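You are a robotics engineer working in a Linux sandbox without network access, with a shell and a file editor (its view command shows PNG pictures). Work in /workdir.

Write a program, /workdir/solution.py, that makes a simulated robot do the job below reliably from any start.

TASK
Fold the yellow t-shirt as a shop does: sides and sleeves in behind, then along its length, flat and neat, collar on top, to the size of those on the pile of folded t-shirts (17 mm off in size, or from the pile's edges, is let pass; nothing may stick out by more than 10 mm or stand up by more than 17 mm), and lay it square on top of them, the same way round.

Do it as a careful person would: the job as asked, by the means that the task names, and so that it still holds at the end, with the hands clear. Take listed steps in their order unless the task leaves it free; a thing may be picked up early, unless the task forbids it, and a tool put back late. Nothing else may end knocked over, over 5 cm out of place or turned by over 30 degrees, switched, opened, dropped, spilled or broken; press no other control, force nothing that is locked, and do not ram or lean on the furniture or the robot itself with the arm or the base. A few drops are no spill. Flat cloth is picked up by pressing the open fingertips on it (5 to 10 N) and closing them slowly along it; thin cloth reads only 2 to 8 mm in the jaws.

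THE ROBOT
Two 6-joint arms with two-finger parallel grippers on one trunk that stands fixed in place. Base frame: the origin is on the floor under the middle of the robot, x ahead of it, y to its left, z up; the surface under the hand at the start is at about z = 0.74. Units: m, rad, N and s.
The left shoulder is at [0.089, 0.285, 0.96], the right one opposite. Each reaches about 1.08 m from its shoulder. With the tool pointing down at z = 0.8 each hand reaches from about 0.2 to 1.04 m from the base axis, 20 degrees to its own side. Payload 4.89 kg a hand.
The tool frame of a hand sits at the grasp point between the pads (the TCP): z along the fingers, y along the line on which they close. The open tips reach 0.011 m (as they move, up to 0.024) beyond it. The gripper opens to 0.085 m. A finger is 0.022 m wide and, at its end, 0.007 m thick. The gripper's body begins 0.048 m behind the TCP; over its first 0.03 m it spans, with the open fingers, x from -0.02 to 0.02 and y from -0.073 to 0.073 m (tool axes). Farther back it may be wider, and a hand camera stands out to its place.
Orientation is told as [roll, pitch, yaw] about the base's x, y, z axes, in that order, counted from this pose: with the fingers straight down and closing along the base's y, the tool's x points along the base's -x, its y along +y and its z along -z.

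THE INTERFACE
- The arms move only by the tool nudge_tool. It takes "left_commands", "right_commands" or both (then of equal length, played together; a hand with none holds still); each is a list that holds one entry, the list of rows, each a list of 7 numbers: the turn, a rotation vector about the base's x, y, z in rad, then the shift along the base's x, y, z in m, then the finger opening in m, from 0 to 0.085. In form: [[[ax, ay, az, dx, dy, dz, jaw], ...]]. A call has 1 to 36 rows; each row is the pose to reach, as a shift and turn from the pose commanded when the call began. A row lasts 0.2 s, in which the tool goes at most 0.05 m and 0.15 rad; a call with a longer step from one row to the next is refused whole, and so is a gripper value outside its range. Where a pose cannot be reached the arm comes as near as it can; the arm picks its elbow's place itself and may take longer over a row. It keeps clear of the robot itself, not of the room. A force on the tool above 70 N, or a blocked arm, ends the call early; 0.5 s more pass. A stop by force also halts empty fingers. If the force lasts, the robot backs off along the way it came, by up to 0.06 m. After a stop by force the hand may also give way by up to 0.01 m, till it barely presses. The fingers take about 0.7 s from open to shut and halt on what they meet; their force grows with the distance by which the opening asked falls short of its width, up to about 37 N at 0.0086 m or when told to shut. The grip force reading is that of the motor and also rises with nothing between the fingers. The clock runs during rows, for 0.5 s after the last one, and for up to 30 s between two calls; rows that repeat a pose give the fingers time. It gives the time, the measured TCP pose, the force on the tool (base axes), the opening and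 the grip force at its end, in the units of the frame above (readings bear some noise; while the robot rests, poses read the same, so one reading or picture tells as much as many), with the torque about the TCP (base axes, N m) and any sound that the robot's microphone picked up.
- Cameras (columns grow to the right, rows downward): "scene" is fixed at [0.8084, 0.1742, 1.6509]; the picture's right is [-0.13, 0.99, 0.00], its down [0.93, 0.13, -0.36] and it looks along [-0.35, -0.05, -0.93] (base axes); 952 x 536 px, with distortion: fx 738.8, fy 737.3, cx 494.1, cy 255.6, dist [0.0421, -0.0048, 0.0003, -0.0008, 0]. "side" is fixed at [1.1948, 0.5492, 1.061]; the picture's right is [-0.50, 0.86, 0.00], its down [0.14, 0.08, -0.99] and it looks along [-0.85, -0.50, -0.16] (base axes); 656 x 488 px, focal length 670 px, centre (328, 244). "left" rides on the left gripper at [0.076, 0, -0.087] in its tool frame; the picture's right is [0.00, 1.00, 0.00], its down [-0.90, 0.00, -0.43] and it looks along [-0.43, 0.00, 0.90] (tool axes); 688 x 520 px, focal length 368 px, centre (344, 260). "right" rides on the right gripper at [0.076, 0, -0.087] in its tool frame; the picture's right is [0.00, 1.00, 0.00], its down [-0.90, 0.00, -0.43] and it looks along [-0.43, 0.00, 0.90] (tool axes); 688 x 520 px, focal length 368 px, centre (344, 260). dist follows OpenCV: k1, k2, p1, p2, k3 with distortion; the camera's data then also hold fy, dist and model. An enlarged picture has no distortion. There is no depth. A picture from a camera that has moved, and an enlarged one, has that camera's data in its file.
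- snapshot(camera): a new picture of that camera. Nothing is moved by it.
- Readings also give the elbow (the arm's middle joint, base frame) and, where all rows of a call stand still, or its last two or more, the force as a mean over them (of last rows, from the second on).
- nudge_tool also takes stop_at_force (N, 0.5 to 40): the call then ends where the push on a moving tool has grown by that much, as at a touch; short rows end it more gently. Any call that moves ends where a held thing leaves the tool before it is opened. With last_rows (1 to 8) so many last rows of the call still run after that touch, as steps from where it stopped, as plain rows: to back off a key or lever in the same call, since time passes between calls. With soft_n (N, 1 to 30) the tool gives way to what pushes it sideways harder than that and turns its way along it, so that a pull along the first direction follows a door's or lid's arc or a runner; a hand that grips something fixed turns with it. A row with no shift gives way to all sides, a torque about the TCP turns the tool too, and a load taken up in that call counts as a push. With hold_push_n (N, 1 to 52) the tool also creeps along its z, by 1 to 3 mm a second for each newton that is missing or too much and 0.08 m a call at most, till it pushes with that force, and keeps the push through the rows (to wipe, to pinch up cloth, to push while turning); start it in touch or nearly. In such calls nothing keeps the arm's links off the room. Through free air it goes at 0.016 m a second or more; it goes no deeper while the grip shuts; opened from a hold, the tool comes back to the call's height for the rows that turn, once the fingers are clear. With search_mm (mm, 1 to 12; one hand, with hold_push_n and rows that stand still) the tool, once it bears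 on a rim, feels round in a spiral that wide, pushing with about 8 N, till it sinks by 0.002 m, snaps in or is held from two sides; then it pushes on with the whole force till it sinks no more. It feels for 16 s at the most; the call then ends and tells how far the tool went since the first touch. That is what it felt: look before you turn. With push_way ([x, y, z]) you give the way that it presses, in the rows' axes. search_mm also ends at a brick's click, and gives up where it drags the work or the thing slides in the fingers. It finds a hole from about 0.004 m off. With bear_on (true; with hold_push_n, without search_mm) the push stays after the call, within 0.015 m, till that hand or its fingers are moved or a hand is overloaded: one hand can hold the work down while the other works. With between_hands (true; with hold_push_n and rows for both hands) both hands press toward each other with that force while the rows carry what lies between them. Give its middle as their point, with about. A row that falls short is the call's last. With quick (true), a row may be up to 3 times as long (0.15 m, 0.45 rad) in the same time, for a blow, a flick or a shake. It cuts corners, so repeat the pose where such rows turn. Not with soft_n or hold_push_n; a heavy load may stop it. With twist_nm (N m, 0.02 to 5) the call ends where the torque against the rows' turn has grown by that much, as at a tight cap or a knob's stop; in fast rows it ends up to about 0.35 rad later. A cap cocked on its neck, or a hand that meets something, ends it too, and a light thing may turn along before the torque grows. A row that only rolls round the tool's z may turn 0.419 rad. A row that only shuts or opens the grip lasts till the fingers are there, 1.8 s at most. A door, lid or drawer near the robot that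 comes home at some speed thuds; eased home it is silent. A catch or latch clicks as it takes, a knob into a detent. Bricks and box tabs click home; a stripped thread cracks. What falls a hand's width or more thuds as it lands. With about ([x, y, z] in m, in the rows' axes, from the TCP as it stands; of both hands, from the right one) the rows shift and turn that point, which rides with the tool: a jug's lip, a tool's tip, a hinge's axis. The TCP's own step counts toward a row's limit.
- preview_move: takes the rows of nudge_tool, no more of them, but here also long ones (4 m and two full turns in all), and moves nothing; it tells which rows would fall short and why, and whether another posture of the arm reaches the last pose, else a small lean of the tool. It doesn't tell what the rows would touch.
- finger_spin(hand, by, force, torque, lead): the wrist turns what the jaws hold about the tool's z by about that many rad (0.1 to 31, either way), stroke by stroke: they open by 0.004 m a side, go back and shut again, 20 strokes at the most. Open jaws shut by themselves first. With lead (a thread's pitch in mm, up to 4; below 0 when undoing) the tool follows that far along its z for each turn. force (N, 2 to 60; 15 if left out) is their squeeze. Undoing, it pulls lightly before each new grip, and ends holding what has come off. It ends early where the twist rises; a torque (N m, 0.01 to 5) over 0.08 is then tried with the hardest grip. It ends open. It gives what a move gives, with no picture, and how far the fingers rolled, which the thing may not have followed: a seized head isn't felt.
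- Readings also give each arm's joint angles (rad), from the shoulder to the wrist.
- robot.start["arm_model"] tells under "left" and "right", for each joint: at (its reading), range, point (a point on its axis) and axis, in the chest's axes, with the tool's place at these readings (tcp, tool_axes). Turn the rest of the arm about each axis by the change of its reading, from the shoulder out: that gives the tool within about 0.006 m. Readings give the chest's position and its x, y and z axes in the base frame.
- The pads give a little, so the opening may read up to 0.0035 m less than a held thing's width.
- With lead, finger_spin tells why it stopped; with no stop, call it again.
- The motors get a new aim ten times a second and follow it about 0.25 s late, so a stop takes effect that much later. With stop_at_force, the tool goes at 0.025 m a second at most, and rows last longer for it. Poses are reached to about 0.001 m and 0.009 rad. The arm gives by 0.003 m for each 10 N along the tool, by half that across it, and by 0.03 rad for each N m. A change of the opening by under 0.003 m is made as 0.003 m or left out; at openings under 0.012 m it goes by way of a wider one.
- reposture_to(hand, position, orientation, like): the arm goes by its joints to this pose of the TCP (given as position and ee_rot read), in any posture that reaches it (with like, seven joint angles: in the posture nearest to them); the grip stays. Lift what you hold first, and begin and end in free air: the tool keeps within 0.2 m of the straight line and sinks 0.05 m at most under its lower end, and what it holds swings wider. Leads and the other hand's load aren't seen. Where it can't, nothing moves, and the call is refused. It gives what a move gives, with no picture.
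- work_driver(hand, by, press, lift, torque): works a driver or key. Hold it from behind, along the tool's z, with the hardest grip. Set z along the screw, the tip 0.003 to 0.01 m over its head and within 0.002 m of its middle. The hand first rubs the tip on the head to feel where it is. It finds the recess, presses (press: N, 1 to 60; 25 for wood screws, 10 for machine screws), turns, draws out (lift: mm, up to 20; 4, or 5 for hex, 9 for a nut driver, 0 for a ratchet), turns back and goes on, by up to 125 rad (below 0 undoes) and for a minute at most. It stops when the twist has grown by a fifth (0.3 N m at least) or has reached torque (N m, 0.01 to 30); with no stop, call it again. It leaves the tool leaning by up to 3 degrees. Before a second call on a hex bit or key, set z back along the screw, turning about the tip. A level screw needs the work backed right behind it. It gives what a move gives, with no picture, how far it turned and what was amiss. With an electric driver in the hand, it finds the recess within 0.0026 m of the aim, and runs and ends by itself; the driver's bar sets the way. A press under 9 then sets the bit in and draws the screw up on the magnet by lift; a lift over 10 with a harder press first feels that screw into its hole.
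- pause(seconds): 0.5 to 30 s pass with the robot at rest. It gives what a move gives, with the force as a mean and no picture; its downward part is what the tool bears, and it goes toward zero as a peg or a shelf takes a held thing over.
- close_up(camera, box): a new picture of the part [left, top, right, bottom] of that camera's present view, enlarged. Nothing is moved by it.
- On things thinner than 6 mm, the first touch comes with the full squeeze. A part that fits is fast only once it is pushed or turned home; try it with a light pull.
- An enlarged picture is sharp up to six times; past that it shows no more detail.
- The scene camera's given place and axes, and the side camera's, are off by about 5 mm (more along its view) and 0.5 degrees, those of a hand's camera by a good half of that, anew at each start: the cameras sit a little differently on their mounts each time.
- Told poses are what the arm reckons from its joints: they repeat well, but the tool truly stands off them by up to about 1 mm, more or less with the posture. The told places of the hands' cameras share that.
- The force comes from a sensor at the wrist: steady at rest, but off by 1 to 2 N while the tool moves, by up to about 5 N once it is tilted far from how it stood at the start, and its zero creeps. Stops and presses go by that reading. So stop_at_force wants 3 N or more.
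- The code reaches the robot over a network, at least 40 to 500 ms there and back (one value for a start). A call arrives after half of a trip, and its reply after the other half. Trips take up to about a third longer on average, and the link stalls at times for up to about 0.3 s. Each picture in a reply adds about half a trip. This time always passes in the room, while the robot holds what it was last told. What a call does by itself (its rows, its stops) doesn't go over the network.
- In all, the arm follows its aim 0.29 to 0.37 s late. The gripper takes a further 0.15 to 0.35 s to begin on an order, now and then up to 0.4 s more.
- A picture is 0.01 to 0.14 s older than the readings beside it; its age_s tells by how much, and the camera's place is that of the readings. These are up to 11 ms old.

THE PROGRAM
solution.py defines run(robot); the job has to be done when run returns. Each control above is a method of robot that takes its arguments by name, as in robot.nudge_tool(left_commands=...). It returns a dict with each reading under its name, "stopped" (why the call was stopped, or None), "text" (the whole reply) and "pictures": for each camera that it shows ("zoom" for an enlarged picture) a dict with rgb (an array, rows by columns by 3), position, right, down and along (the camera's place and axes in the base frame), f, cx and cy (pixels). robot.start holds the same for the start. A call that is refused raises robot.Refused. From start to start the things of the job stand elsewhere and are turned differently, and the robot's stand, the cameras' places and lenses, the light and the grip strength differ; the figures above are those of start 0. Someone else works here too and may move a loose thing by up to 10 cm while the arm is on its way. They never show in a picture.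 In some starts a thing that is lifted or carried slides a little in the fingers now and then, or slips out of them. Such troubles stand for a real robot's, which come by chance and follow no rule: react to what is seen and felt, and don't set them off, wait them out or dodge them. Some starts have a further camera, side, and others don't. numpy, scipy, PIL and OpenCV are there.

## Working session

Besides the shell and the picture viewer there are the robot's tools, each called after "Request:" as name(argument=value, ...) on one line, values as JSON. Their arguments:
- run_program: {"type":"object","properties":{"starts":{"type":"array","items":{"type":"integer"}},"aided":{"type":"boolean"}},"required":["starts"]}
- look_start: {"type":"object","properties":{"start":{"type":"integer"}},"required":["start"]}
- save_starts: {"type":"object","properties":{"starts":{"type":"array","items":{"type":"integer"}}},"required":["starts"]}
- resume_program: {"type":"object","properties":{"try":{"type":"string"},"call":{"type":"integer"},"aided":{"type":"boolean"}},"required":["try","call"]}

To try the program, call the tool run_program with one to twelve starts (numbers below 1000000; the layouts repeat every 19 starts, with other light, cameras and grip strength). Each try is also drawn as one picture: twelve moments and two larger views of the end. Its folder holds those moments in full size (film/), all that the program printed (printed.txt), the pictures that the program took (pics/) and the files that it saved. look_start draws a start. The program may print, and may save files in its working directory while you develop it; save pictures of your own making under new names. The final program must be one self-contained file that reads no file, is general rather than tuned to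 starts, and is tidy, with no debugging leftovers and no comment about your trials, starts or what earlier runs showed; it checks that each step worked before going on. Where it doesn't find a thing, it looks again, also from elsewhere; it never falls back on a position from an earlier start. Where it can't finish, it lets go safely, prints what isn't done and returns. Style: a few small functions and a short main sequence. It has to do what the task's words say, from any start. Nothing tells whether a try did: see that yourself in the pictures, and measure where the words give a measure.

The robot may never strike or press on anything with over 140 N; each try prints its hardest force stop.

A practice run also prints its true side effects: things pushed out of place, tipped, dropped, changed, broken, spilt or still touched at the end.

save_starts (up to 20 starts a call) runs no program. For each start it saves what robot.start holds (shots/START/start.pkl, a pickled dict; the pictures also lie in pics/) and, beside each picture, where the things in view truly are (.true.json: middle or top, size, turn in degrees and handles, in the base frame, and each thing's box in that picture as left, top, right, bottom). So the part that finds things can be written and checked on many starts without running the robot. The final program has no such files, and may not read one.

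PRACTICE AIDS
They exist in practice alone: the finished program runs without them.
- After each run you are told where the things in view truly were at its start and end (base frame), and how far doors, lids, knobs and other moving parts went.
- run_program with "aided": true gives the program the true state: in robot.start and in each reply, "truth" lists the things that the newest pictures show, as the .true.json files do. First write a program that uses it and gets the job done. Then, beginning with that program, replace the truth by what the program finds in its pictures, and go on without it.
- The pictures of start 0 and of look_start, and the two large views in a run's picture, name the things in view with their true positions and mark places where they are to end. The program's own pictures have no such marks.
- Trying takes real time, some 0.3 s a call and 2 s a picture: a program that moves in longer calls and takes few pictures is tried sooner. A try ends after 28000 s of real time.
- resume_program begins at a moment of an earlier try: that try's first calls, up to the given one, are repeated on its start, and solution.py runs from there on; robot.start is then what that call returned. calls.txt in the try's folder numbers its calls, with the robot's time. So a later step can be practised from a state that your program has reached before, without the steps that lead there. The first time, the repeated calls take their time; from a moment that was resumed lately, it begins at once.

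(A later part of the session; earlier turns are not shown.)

View /workdir/viz/a.jpg

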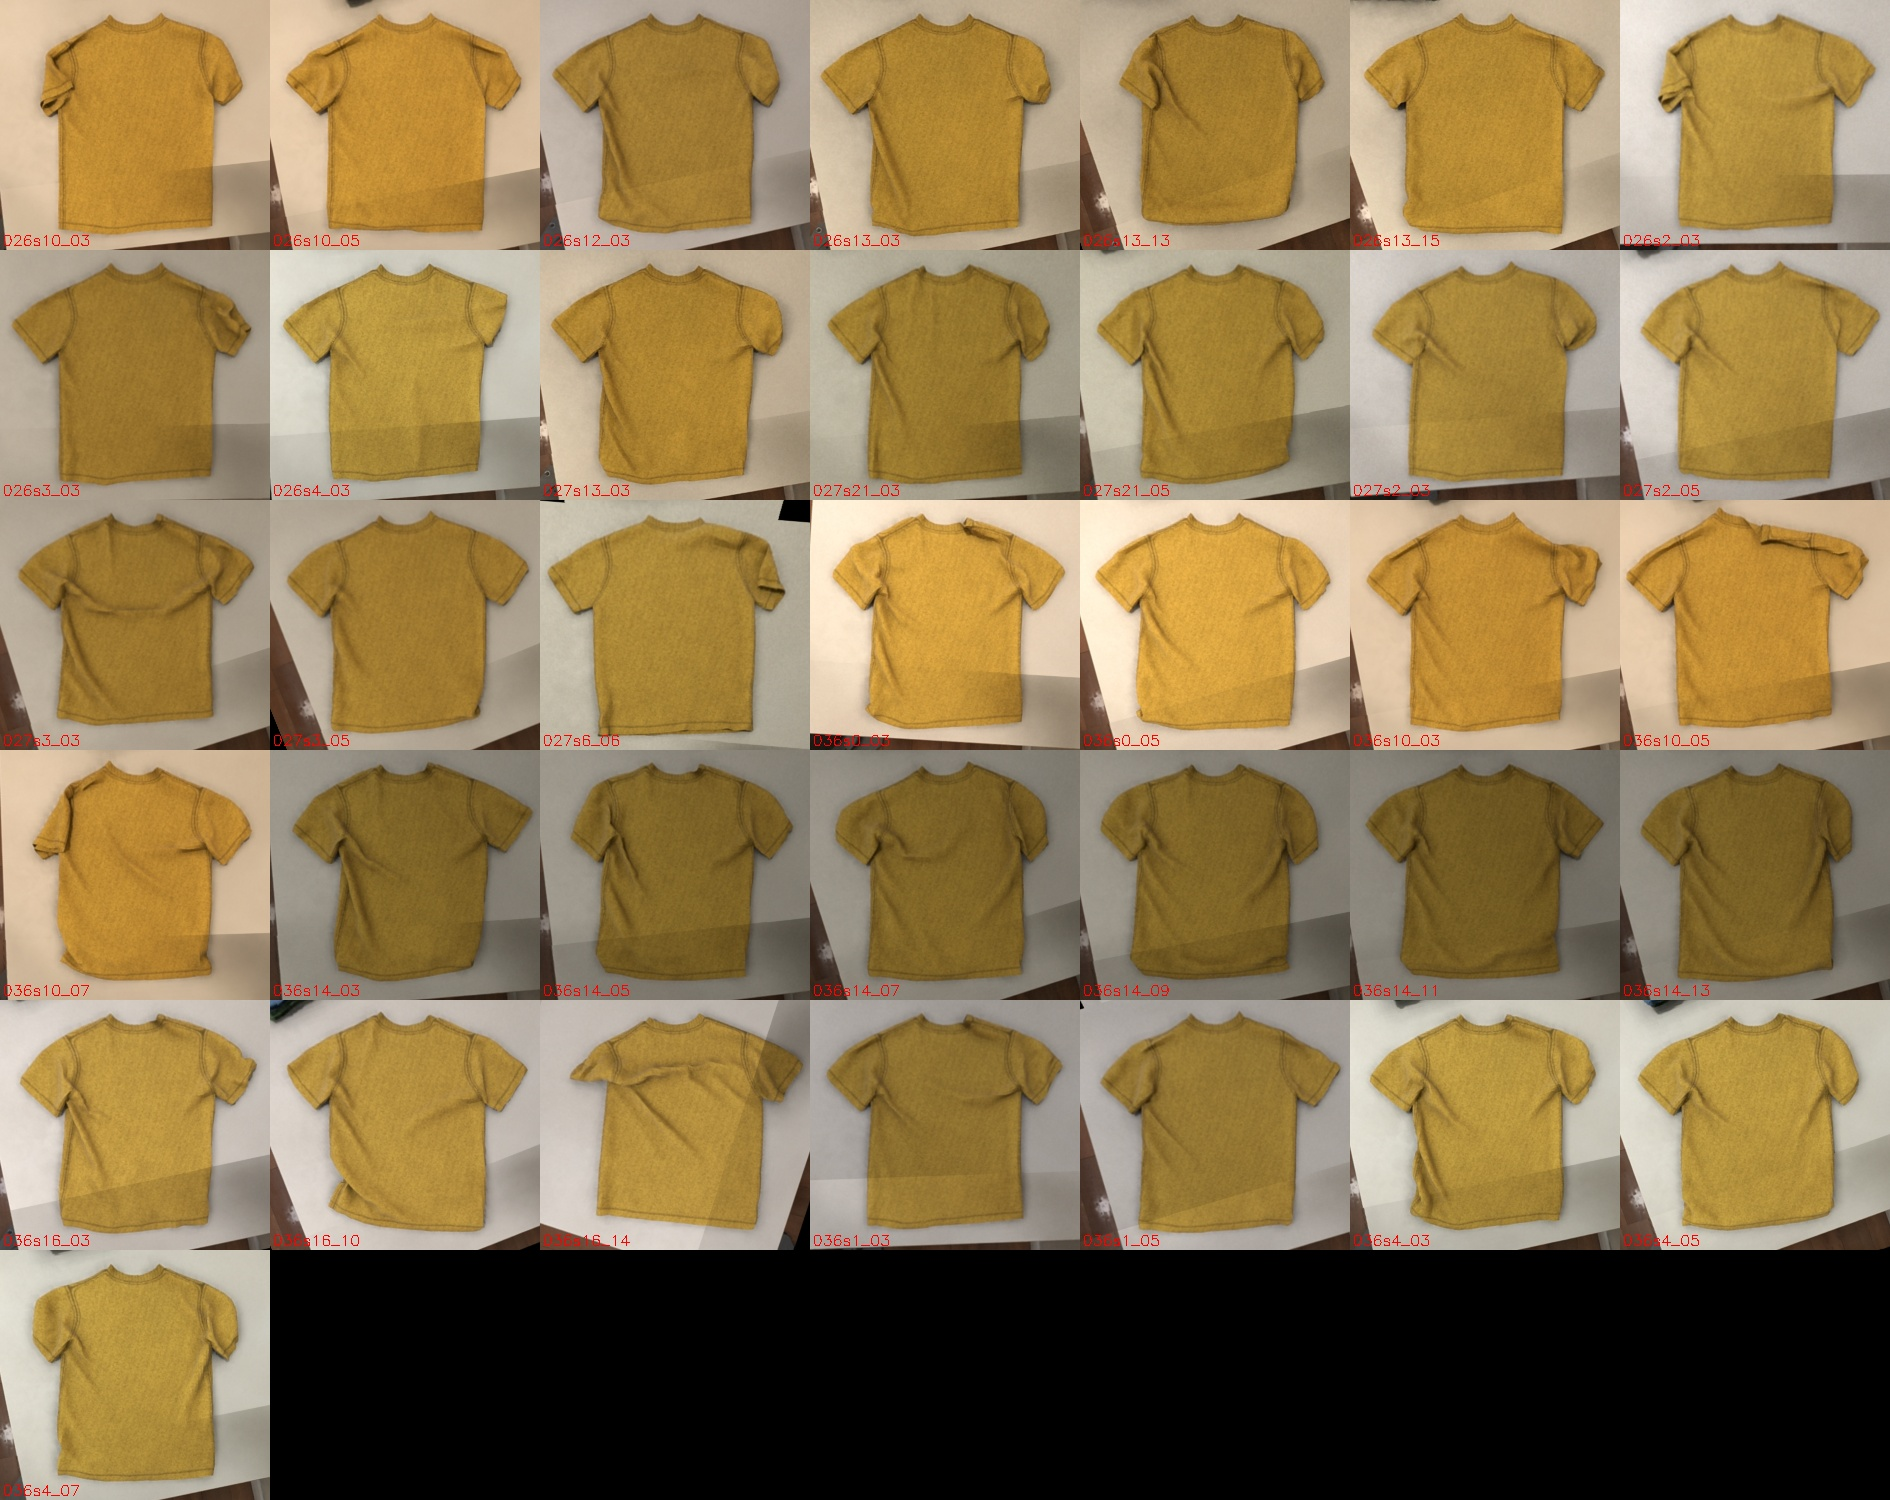

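```bash
cd /workdir && wc -l main.py tools/*.py && sed -n 1,420p main.py
```

```text
  1050 main.py
   159 tools/base.py
    16 tools/chain.py
    19 tools/dataset.py
    69 tools/dev.py
   101 tools/exp.py
    22 tools/feas.py
    40 tools/fit.py
    29 tools/geo.py
    11 tools/grid.py
   120 tools/hooks.py
   741 tools/main_v18.py
   781 tools/main_v22.py
   968 tools/main_v26.py
  1050 tools/main_v27.py
  1059 tools/main_v35.py
    12 tools/marks.py
    10 tools/mk.py
    36 tools/mock.py
    34 tools/mock2.py
    57 tools/mock3.py
    20 tools/osheet.py
    16 tools/piles.py
    39 tools/relief.py
    21 tools/sheet.py
    17 tools/t_fit.py
    32 tools/table.py
     9 tools/tops.py
    27 tools/tow.py
  6565 total
"""Spread out a crumpled yellow t-shirt, fold it as a shop does and lay it on the pile.

Places and directions on the table are complex numbers x + iy of the base frame.
A hand's pose is [x, y, height of the shut fingertips over the table, yaw, lean x, lean y, opening].
"""
from contextlib import contextmanager, suppress
from itertools import combinations, permutations, product
from types import SimpleNamespace

import cv2
import numpy as np
from scipy.ndimage import gaussian_filter, gaussian_filter1d, maximum_filter1d
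from scipy.spatial import cKDTree
from scipy.spatial.transform import Rotation

HANDS = ("left", "right")
SIDE = {"left": 1, "right": -1}
OTHER = {"left": "right", "right": "left"}
BASE = {"left": 0.06 + 0.42j, "right": 0.06 - 0.42j}
BASE_Z, TABLE_Z, TABLE_DEPTH = 0.96, 0.74, 0.70
FINGERTIP, OPEN = 0.0245, 0.085
TOOL_DOWN = np.diag([-1.0, 1.0, -1.0])
UP = np.array([0.0, 0.0, 1.0])
SHOULDER_GRIP, SHOULDER_EXTRA, HEM_TAPER, LENGTH_EXTRA, ARCH, EDGE_AHEAD = 0.17, 0.002, 0.018, 0.034, 0.5, 0.008
SIDE_BITE, FIRST_BITE, SLIDE_SPEED, SLIDE_PUSH, FORCE_SLIDE = 0.018, 0.026, 0.025, 4, []
BALANCE = -0.015


class Setback(Exception):
    """A step did not work; the shirt has to be looked at anew."""


class Unable(Exception):
    """The job cannot be carried on."""


# ---------------------------------------------------------------- geometry

def unit(z):
    return z / (np.abs(z) + 1e-12)


def dot(a, b):
    return (a * np.conj(b)).real


def length(v):
    return np.linalg.norm(v, axis=-1)


def median(z):
    return complex(np.median(z.real), np.median(z.imag))


def space(z, height=0.0):
    return np.stack(np.broadcast_arrays(np.real(z), np.imag(z), height), -1)


def plane(p):
    return p[..., 0] + 1j * p[..., 1]


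def pose(place, height, yaw, lean=0j, jaw=0.0):
    return np.array([place.real, place.imag, height, yaw, np.real(lean), np.imag(lean), jaw])


def moved(q, shift=0j, rise=0.0, jaw=None):
    q = q + pose(complex(shift), rise, 0.0)
    return q if jaw is None else np.r_[q[:6], jaw]


def tool_frames(poses):
    """TCP positions and tool axes of poses."""
    q = np.atleast_2d(poses)
    turn = Rotation.from_rotvec(space(-1j * plane(q[:, 4:6]))) * Rotation.from_rotvec(q[:, 3:4] * UP)
    axes = turn.as_matrix() @ TOOL_DOWN
    return q[:, :3] + TABLE_Z * UP - FINGERTIP * axes[:, :, 2], axes


def pose_at(hand, tip, axes, jaw):
    """The pose with the fingertips at a point over the table and the tool along given axes."""
    lean = unit(plane(axes[:, 2])) * np.arccos(np.clip(-axes[2, 2], -1, 1))
    ahead = -plane(Rotation.from_rotvec(space(1j * lean)).apply(axes[:, 0]))
    return pose(plane(tip), tip[2], yaw_of(hand, plane(tip), ahead), lean, jaw)


def heading_to(hand, offset):
    """The direction of an arm's plane when its wrist is at an offset from its base."""
    return unit(offset) * np.exp(1j * SIDE[hand] * np.arcsin(np.minimum(1, 0.134 / np.abs(offset))))


def yaw_of(hand, place, ahead):
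    """The yaw that turns the side opposite the camera to a direction, within the wrist's range."""
    heading = heading_to(hand, place - BASE[hand])
    return np.angle(heading) + np.angle(ahead / heading)


# ---------------------------------------------------------------- the arms

HAND_BALLS = np.array([
    (0, 0, 0.005, 0.018), (0, 0.035, -0.04, 0.026), (0, -0.035, -0.04, 0.026), (0, 0.04, -0.07, 0.026),
    (0, -0.04, -0.07, 0.026), (0, 0, -0.105, 0.045), (0, 0, -0.16, 0.045), (0, 0, -0.21, 0.045),
    (0, 0, -0.262, 0.05), (0.08, 0, -0.095, 0.028), (-0.055, 0, -0.10, 0.03)])
RADII = np.r_[HAND_BALLS[:, 3], [0.05] * 4, [0.045] * 5, 0.07, 0.075, [0.055] * 4, 0.075, 0.07, 0.07]
WRIST, SHOULDER = slice(0, 14), slice(-6, None)
UPPER_ARM, FOREARM, LEAST_SPAN, ARM_SPAN = 0.425, 0.392, 0.14, 0.797
BEAM_FRONT, BEAM_TOP, MAST = 0.17, 0.80, 0.06 + 0j


def posture(hand, poses):
    """How far the arm is stretched, its wrist roll, and the centres of balls that cover it."""
    tcp, axes = tool_frames(poses)
    side, base, fingers = SIDE[hand], space(BASE[hand], BASE_Z), axes[:, :, 2]
    wrist = tcp - 0.242 * fingers - base
    heading = heading_to(hand, plane(wrist))
    ahead, across = space(heading), side * space(1j * heading)
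    link = side * np.cross(fingers, across)
    link /= length(link)[:, None]
    knuckle = wrist - 0.1 * link
    forearm_end = knuckle + 0.127 * across
    out, high = (forearm_end * ahead).sum(1), forearm_end[:, 2]
    span = np.hypot(out, high)
    lift = np.arctan2(high, out) + np.arccos(
        np.clip((span ** 2 + UPPER_ARM ** 2 - FOREARM ** 2) / (2 * UPPER_ARM * span), -1, 1))
    elbow = UPPER_ARM * (np.cos(lift)[:, None] * ahead + np.sin(lift)[:, None] * UP)
    arm = [knuckle + 0.03 * link, knuckle - 0.02 * link, (knuckle + forearm_end) / 2, forearm_end + 0.015 * across]
    arm += [forearm_end + t * (elbow - forearm_end) for t in (0.18, 0.36, 0.54, 0.72, 0.88, 1)]
    arm += [t * elbow - 0.14 * across for t in (1, 0.8, 0.6, 0.4, 0.2, 0)] + [0 * elbow, 0 * elbow - 0.1 * UP]
    balls = np.concatenate([tcp[:, None] + np.einsum("nij,kj->nki", axes, HAND_BALLS[:, :3]),
                            np.stack(arm, 1) + base], 1)
    roll = np.arctan2(-(axes[:, :, 0] * np.cross(link, fingers)).sum(1), -(axes[:, :, 0] * link).sum(1))
    return span, roll, balls


def within_reach(hand, poses, way=None):
    """The poses, leaning away from the shoulder (or a given way) as far as it takes to reach them."""
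    poses = np.atleast_2d(poses)
    outward = np.zeros_like(poses)
    outward[:, 4:6] = space(unit(plane(poses) - BASE[hand]) if way is None else way)[..., :2]
    outward[posture(hand, poses)[0] <= ARM_SPAN] = 0
    low, high = np.zeros((len(poses), 1)), np.full((len(poses), 1), 1.2)
    for _ in range(9 if outward.any() else 0):
        middle = (low + high) / 2
        reached = posture(hand, poses + middle * outward)[0][:, None] <= ARM_SPAN
        low, high = np.where(reached, low, middle), np.where(reached, middle, high)
    return poses + high * outward


def timed(start, paths, speed=0.048, turn=0.14):
    """Rows that take the hands from their start poses through the paths, in step with each other."""
    count = max(len(path) for path in paths.values())
    keys = {h: np.array([start[h], *paths.get(h, [])]) for h in HANDS}
    keys = {h: np.pad(k, ((0, count + 1 - len(k)), (0, 0)), "edge") for h, k in keys.items()}
    fine, limit = {h: [keys[h][:1]] for h in HANDS}, []
    for i, step in enumerate(np.broadcast_to(speed, count)):
        change = {h: keys[h][i + 1] - keys[h][i] for h in HANDS}
        n = 1 + int(max(max(6 * length(d[:3]) / step, 6 * length(d[3:6]) / turn) for d in change.values()))
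        for h in HANDS:
            fine[h].append(keys[h][i] + np.arange(1, n + 1)[:, None] / n * change[h])
        limit += [step] * n
    fine = {h: within_reach(h, np.concatenate(fine[h])) for h in HANDS}
    effort = 0
    for h in HANDS:
        tcp, axes = tool_frames(fine[h])
        turns = Rotation.from_matrix(axes[1:] @ axes[:-1].transpose(0, 2, 1)).magnitude()
        effort = np.maximum(effort, np.maximum(length(np.diff(tcp, axis=0)) / limit, turns / turn))
    clock = np.r_[0, np.cumsum(effort + 1e-9)]
    n = int(np.ceil(clock[-1]))
    ticks = clock[-1] * np.arange(1, n + 1) / n
    return {h: np.stack([np.interp(ticks, clock, column) for column in fine[h].T], 1) for h in HANDS}


def gap(balls, radii, others, other_radii):
    return (length(balls[:, :, None] - others[:, None]) - radii[:, None] - other_radii).min()


def clearance(rows, table):
    """The least room (m) that rows leave to the robot itself, to the wall and table, and in reach."""
    room, balls = [], {}
    for h in HANDS:
        span, roll, balls[h] = posture(h, rows[h])
        wrist = balls[h][:, WRIST]
        over_beam = np.hypot(np.maximum(0, wrist[..., 0] - BEAM_FRONT), np.maximum(0, wrist[..., 2] - BEAM_TOP))
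        room += [10 * (ARM_SPAN + 0.006 - span.max()), span.min() - LEAST_SPAN, 0.3 * (3.0 - np.abs(roll).max()),
                 (TABLE_DEPTH - table.local(plane(balls[h])).imag - RADII).min(),
                 (balls[h][:, 5:, 2] - RADII[5:]).min() - TABLE_Z + 0.01,
                 (np.minimum(over_beam, np.abs(plane(wrist) - MAST) - 0.03) - RADII[WRIST]).min(),
                 gap(wrist, RADII[WRIST], balls[h][:, SHOULDER], RADII[SHOULDER]), np.abs(plane(wrist[:, 8]) - BASE[h]).min() - 0.18]
    return min(*room, gap(balls["left"], RADII, balls["right"], RADII))


class Arms:
    """Moves the two hands along checked paths and keeps track of where they are."""

    def __init__(self, robot, table):
        self.robot, self.table, self.reading = robot, table, robot.start
        self.pose, self.aim, self.unsure = {}, {}, set()
        for h in HANDS:
            self.take_reading(h)

    def take_reading(self, hand):
        axes = Rotation.from_euler("xyz", self.reading[hand + "_ee_rot"]).as_matrix() @ TOOL_DOWN
        tip = np.array(self.reading[hand + "_position"]) + FINGERTIP * axes[:, 2] - TABLE_Z * UP
        jaw = self.pose[hand][6] if hand in self.pose else min(OPEN, self.reading[hand + "_gripper_width"])
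        self.pose[hand] = self.aim[hand] = pose_at(hand, tip, axes, jaw)

    def room(self, paths, start=None):
        return clearance(timed(start or self.aim, paths), self.table)

    def move(self, paths, speed=0.048, **options):
        """Follows the paths; returns whether a stop that was asked for ended the move."""
        rows = timed(self.aim, paths, speed)
        if clearance(rows, self.table) < min(0.012, clearance(self.pose, self.table) - 0.003):
            raise Setback("no room for a move")
        touched = self.play({h: rows[h] for h in paths}, **options)
        if not touched and not options:
            self.aim.update({h: path[-1] for h, path in paths.items()})
        return touched

    def play(self, rows, **options):
        for first in range(0, len(next(iter(rows.values()))), 36):
            commands = {}
            for h, poses in rows.items():
                part = np.asarray(poses[first:first + 36])
                tcp, axes = tool_frames(np.vstack([self.pose[h], part]))
                turns = Rotation.from_matrix(axes[1:] @ axes[0].T).as_rotvec()
                commands[h + "_commands"] = [np.c_[turns, tcp[1:] - tcp[0], np.clip(part[:, 6], 0, OPEN)].tolist()]
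                self.pose[h] = self.aim[h] = part[-1]
            self.reading = self.robot.nudge_tool(**commands, **options)
            stopped = self.reading["stopped"]
            short = any(length(tool_frames(self.pose[h])[0][0] - self.reading[h + "_position"]) > 0.012 for h in rows)
            for h in rows:
                if stopped or short or "hold_push_n" in options:
                    self.unsure.add(h)
                    self.take_reading(h)
                elif h in self.unsure and self.pose[h][2] > 0.07:
                    self.unsure.remove(h)
                    self.take_reading(h)
            if stopped and "stop_at_force" in options and "as was asked" in stopped:
                return True
            if stopped or short and "hold_push_n" not in options:
                raise Setback(stopped or "a hand fell short of its aim")
        return False

    def holds(self, hand):
        return self.pose[hand][6] == 0 and self.reading[hand + "_gripper_width"] > 0.0007

    def picture(self, camera):
        return self.robot.snapshot(camera=camera)["pictures"][camera]


# ---------------------------------------------------------------- seeing

def project(picture, points):
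    """Pixel places of points in space."""
    d = points - np.asarray(picture["position"])
    depth = np.maximum(d @ np.asarray(picture["along"]), 1e-3)
    x, y = d @ np.asarray(picture["right"]) / depth, d @ np.asarray(picture["down"]) / depth
    if picture.get("dist") is not None:
        k1, k2, p1, p2, k3 = picture["dist"]
        r2 = np.minimum(x * x + y * y, 1.5)
        gain = 1 + k1 * r2 + k2 * r2 ** 2 + k3 * r2 ** 3
        x, y = x * gain + 2 * p1 * x * y + p2 * (r2 + 2 * x * x), y * gain + p1 * (r2 + 2 * y * y) + 2 * p2 * x * y
    columns, rows = picture["f"] * x + picture["cx"], picture.get("fy", picture["f"]) * y + picture["cy"]
    return np.clip(columns, -9, 9999).astype(np.float32), np.clip(rows, -9, 9999).astype(np.float32)


def hsv(rgb):
    return cv2.cvtColor(rgb, cv2.COLOR_RGB2HSV).astype(int).transpose(2, 0, 1)


class Table:
    """The table's corner next to the robot; local places are u + iv, u along its front, v toward the wall."""

    def __init__(self, pictures):
        grid = np.add.outer(np.arange(-0.3, 1.3, 0.005), 1j * np.arange(-1.1, 1.1, 0.005))
        floor = top = 0
        for picture in pictures:
            hue, saturation, value = hsv(cv2.GaussianBlur(picture["rgb"], (0, 0), 1))
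            wood = ((hue < 16) | (hue > 170)) & (saturation > 75) & (value > 25) & (value < 175)
            pale = (saturation < 85) & (value > 95) & ~wood
            pixels = project(picture, space(grid, TABLE_Z))
            floor = np.minimum(1, floor + cv2.remap(wood.astype(np.float32), *pixels, cv2.INTER_LINEAR))
            top = np.minimum(1, top + cv2.remap(pale.astype(np.float32), *pixels, cv2.INTER_LINEAR))
        top = top * (1 - floor)
        edge = (cv2.dilate(floor, np.ones((3, 3))) > 0.5) & (top > 0.5)
        slope = np.gradient(cv2.GaussianBlur(top - floor, (0, 0), 2))
        points, inward = grid[edge], unit(slope[0] + 1j * slope[1])[edge]

        def border(direction):
            votes, bins = np.histogram(dot(points[dot(inward, direction) > 0.9], direction), np.arange(-1.5, 1.5, 0.004))
            votes = np.convolve(votes, [1, 2, 1], "same")
            return np.sqrt(votes.max()), (bins[votes.argmax()] + 0.002) * direction

        self.along = max(np.exp(1j * np.radians(np.arange(-90, 180, 0.5))), key=lambda d: border(d)[0] + border(-1j * d)[0])
        self.back = -1j * self.along
        self.corner = border(self.along)[1] + border(self.back)[1]

    def place(self, local):
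        return self.corner + self.along * np.conj(local)

    def local(self, place):
        return np.conj((place - self.corner) / self.along)


def top_view(pictures, grid, height):
    """What hand pictures show beyond and between the open fingers, as seen from straight above a grid of places."""
    points = space(grid, TABLE_Z + height)
    view, nearest = np.zeros(grid.shape + (3,), np.uint8), np.full(grid.shape, np.inf)
    for picture in pictures:
        columns, rows = project(picture, points)
        high, wide = picture["rgb"].shape[:2]
        beyond = (columns >= 0) & (columns < wide - 1) & (rows >= 0) & (rows < 0.58 * high)
        between = (np.abs(columns - wide / 2) < 0.17 * wide) & (rows >= 0) & (rows < 0.92 * high)
        distance = length(points - picture["position"]) + ~beyond
        better = (beyond | between) & (distance < nearest)
        view[better] = cv2.remap(picture["rgb"], columns, rows, cv2.INTER_LINEAR)[better]
        nearest[better] = distance[better]
    return view


def tints(view):
    """Log ratios red to green (real) and green to blue (imaginary), which shade does not change."""
    light = np.log(cv2.GaussianBlur(view, (0, 0), 0.8) + 4.0)
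    return light[..., 0] - light[..., 1] + 1j * (light[..., 1] - light[..., 2])


def is_yellow(view):
    tint = tints(view)
    return (tint.imag - tint.real > 0.25) & (tint.real > 0.08)


def largest_patch(mask, grid):
    """The largest patch of a mask: its filled area and its outline with outward normals."""
    mask = cv2.morphologyEx(mask.astype(np.uint8), cv2.MORPH_OPEN, np.ones((3, 3)))
    contours = cv2.findContours(mask, cv2.RETR_EXTERNAL, cv2.CHAIN_APPROX_NONE)[0]
    if not contours:
        return None
    contour = max(contours, key=cv2.contourArea)
    filled = cv2.drawContours(np.zeros_like(mask), [contour], 0, 1, -1).astype(bool)
    points = grid[contour[:, 0, 1], contour[:, 0, 0]]
    smooth = gaussian_filter1d(points, 6, mode="wrap")
    normals = 1j * unit(np.roll(smooth, 1) - np.roll(smooth, -1))
    normals *= np.sign(dot(points - points.mean(), normals).sum())
    return SimpleNamespace(filled=filled, area=filled.sum() * abs(grid[0, 1] - grid[0, 0]) ** 2, centre=grid[filled].mean(),
                           points=gaussian_filter1d(points, 1.5, mode="wrap"), normals=normals)


# Half the outline of the flat shirt: from between the collar's tips, real part up, imaginary part sideways.
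CUFF_TOP, CUFF_BOTTOM, HEM_CORNER = -0.114 + 0.25j, -0.194 + 0.195j, -0.42 + 0.152j
HALF_OUTLINE = [("neck", -0.019), ("neck", -0.0135 + 0.03j), ("shoulder", 0.0515j), ("shoulder", -0.0095 + 0.061j),
                ("shoulder", -0.0235 + 0.089j), ("sleeve", -0.041 + 0.133j), ("sleeve", -0.052 + 0.155j),
                ("cuff", CUFF_TOP), ("armpit", CUFF_BOTTOM), ("side", -0.18 + 0.158j), ("hem", HEM_CORNER),
                (None, HEM_CORNER.real)]


def mirrored(z, side):
    return z.real + 1j * side * np.imag(z)


def make_pattern():
    rows = []
    for (part, a), (_, b) in zip(HALF_OUTLINE, HALF_OUTLINE[1:]):
        n = round(abs(b - a) / 0.004)
        rows += [(mirrored(a + (k + 0.5) / n * (b - a), side), mirrored(-1j * unit(b - a), side), part, side,
                  {"neck": 2.5, "shoulder": 2.0, "side": 0.6, "hem": 0.6}.get(part, 1.0))
                 for k in range(n) for side in (1, -1)]
    return SimpleNamespace(**dict(zip(("points", "normals", "part", "side", "weight"), map(np.array, zip(*rows)))))


PATTERN = make_pattern()


def settle_pattern(patch, tree, neck, up):
    """Draws the pattern onto the outline; gives its place and how well each of its points is met."""
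    for slack in (0.015, 0.01, 0.007, 0.005, 0.004, 0.004, 0.006):
        points, normals = neck + up * PATTERN.points, up * PATTERN.normals
        distance, nearest = tree.query(space(points))
        met = np.exp(-(distance / slack) ** 2 / 2) * (dot(normals, patch.normals[nearest]) > 0.85)
        slopes = np.c_[normals.real, normals.imag, dot(1j * (points - neck), normals)]
        weighted = slopes.T * met * PATTERN.weight
        dx, dy, turn = np.linalg.solve(weighted @ slopes + np.diag([0.1, 0.1, 0.002]),
                                       weighted @ dot(patch.points[nearest] - points, normals))
        neck, up = neck + dx + 1j * dy, up * np.exp(1j * turn)
    return neck, up, met


def fit_pattern(patch):
    """The place of the flat pattern that explains most of a shirt's outline."""
    points, normals, guesses = patch.points[::4], patch.normals[::4], []
    for up in np.exp(1j * np.radians(np.arange(0, 360, 3))):
        i, j = np.nonzero(dot(normals[:, None], up * PATTERN.normals) > 0.95)
        chest = points[i] - up * (PATTERN.points[j] + 0.15) - patch.centre
        votes = gaussian_filter(np.histogram2d(chest.real, chest.imag, 100, [[-0.25, 0.25]] * 2, weights=PATTERN.weight[j])[0], 1)
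        row, column = np.unravel_index(votes.argmax(), votes.shape)
        guesses.append((votes.max(), patch.centre + 0.005 * complex(row - 49.5, column - 49.5) + 0.15 * up, up))
    peaks = [g for k, g in enumerate(guesses) if g[0] >= max(guesses[k - 1][0], guesses[(k + 1) % len(guesses)][0])]
    tree = cKDTree(space(patch.points))
    fits = [settle_pattern(patch, tree, neck, up) for _, neck, up in sorted(peaks, key=lambda g: -g[0])[:12]]
    return max(fits, key=lambda fit: fit[2] @ PATTERN.weight)


def stitching(view, grid, patch):
    """How clearly a line of stitches runs beside each point of the outline."""
    light = np.log(1 + view[..., :2].sum(2).astype(np.float32))
    places = patch.points[:, None] - np.arange(0.001, 0.024, 0.001) * patch.normals[:, None]
    rows, columns = (((places - grid[0, 0]) / (end - grid[0, 0])).real.astype(np.float32) for end in (grid[1, 0], grid[0, 1]))
    band = cv2.remap(light, columns, rows, cv2.INTER_LINEAR)
    valley = np.minimum(np.minimum(band[:, :-6], band[:, 6:]) - band[:, 3:-3], 0.12)
    return gaussian_filter1d(maximum_filter1d(valley, 3, axis=1), 8, axis=0, mode="wrap").max(1)


class Shirt:
    """The yellow shirt in a view from above; one that was seen before is followed from where it lay."""

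    def __init__(self, view, grid, patch, before=None):
        self.points, self.normals, self.centre, self.area = patch.points, patch.normals, patch.centre, patch.area
        self.neck, self.up, self.met = (settle_pattern(patch, cKDTree(space(patch.points)), before.neck, before.up)
                                        if before else fit_pattern(patch))
        self.match, self.stitched = self.met @ PATTERN.weight, stitching(view, grid, patch)
```

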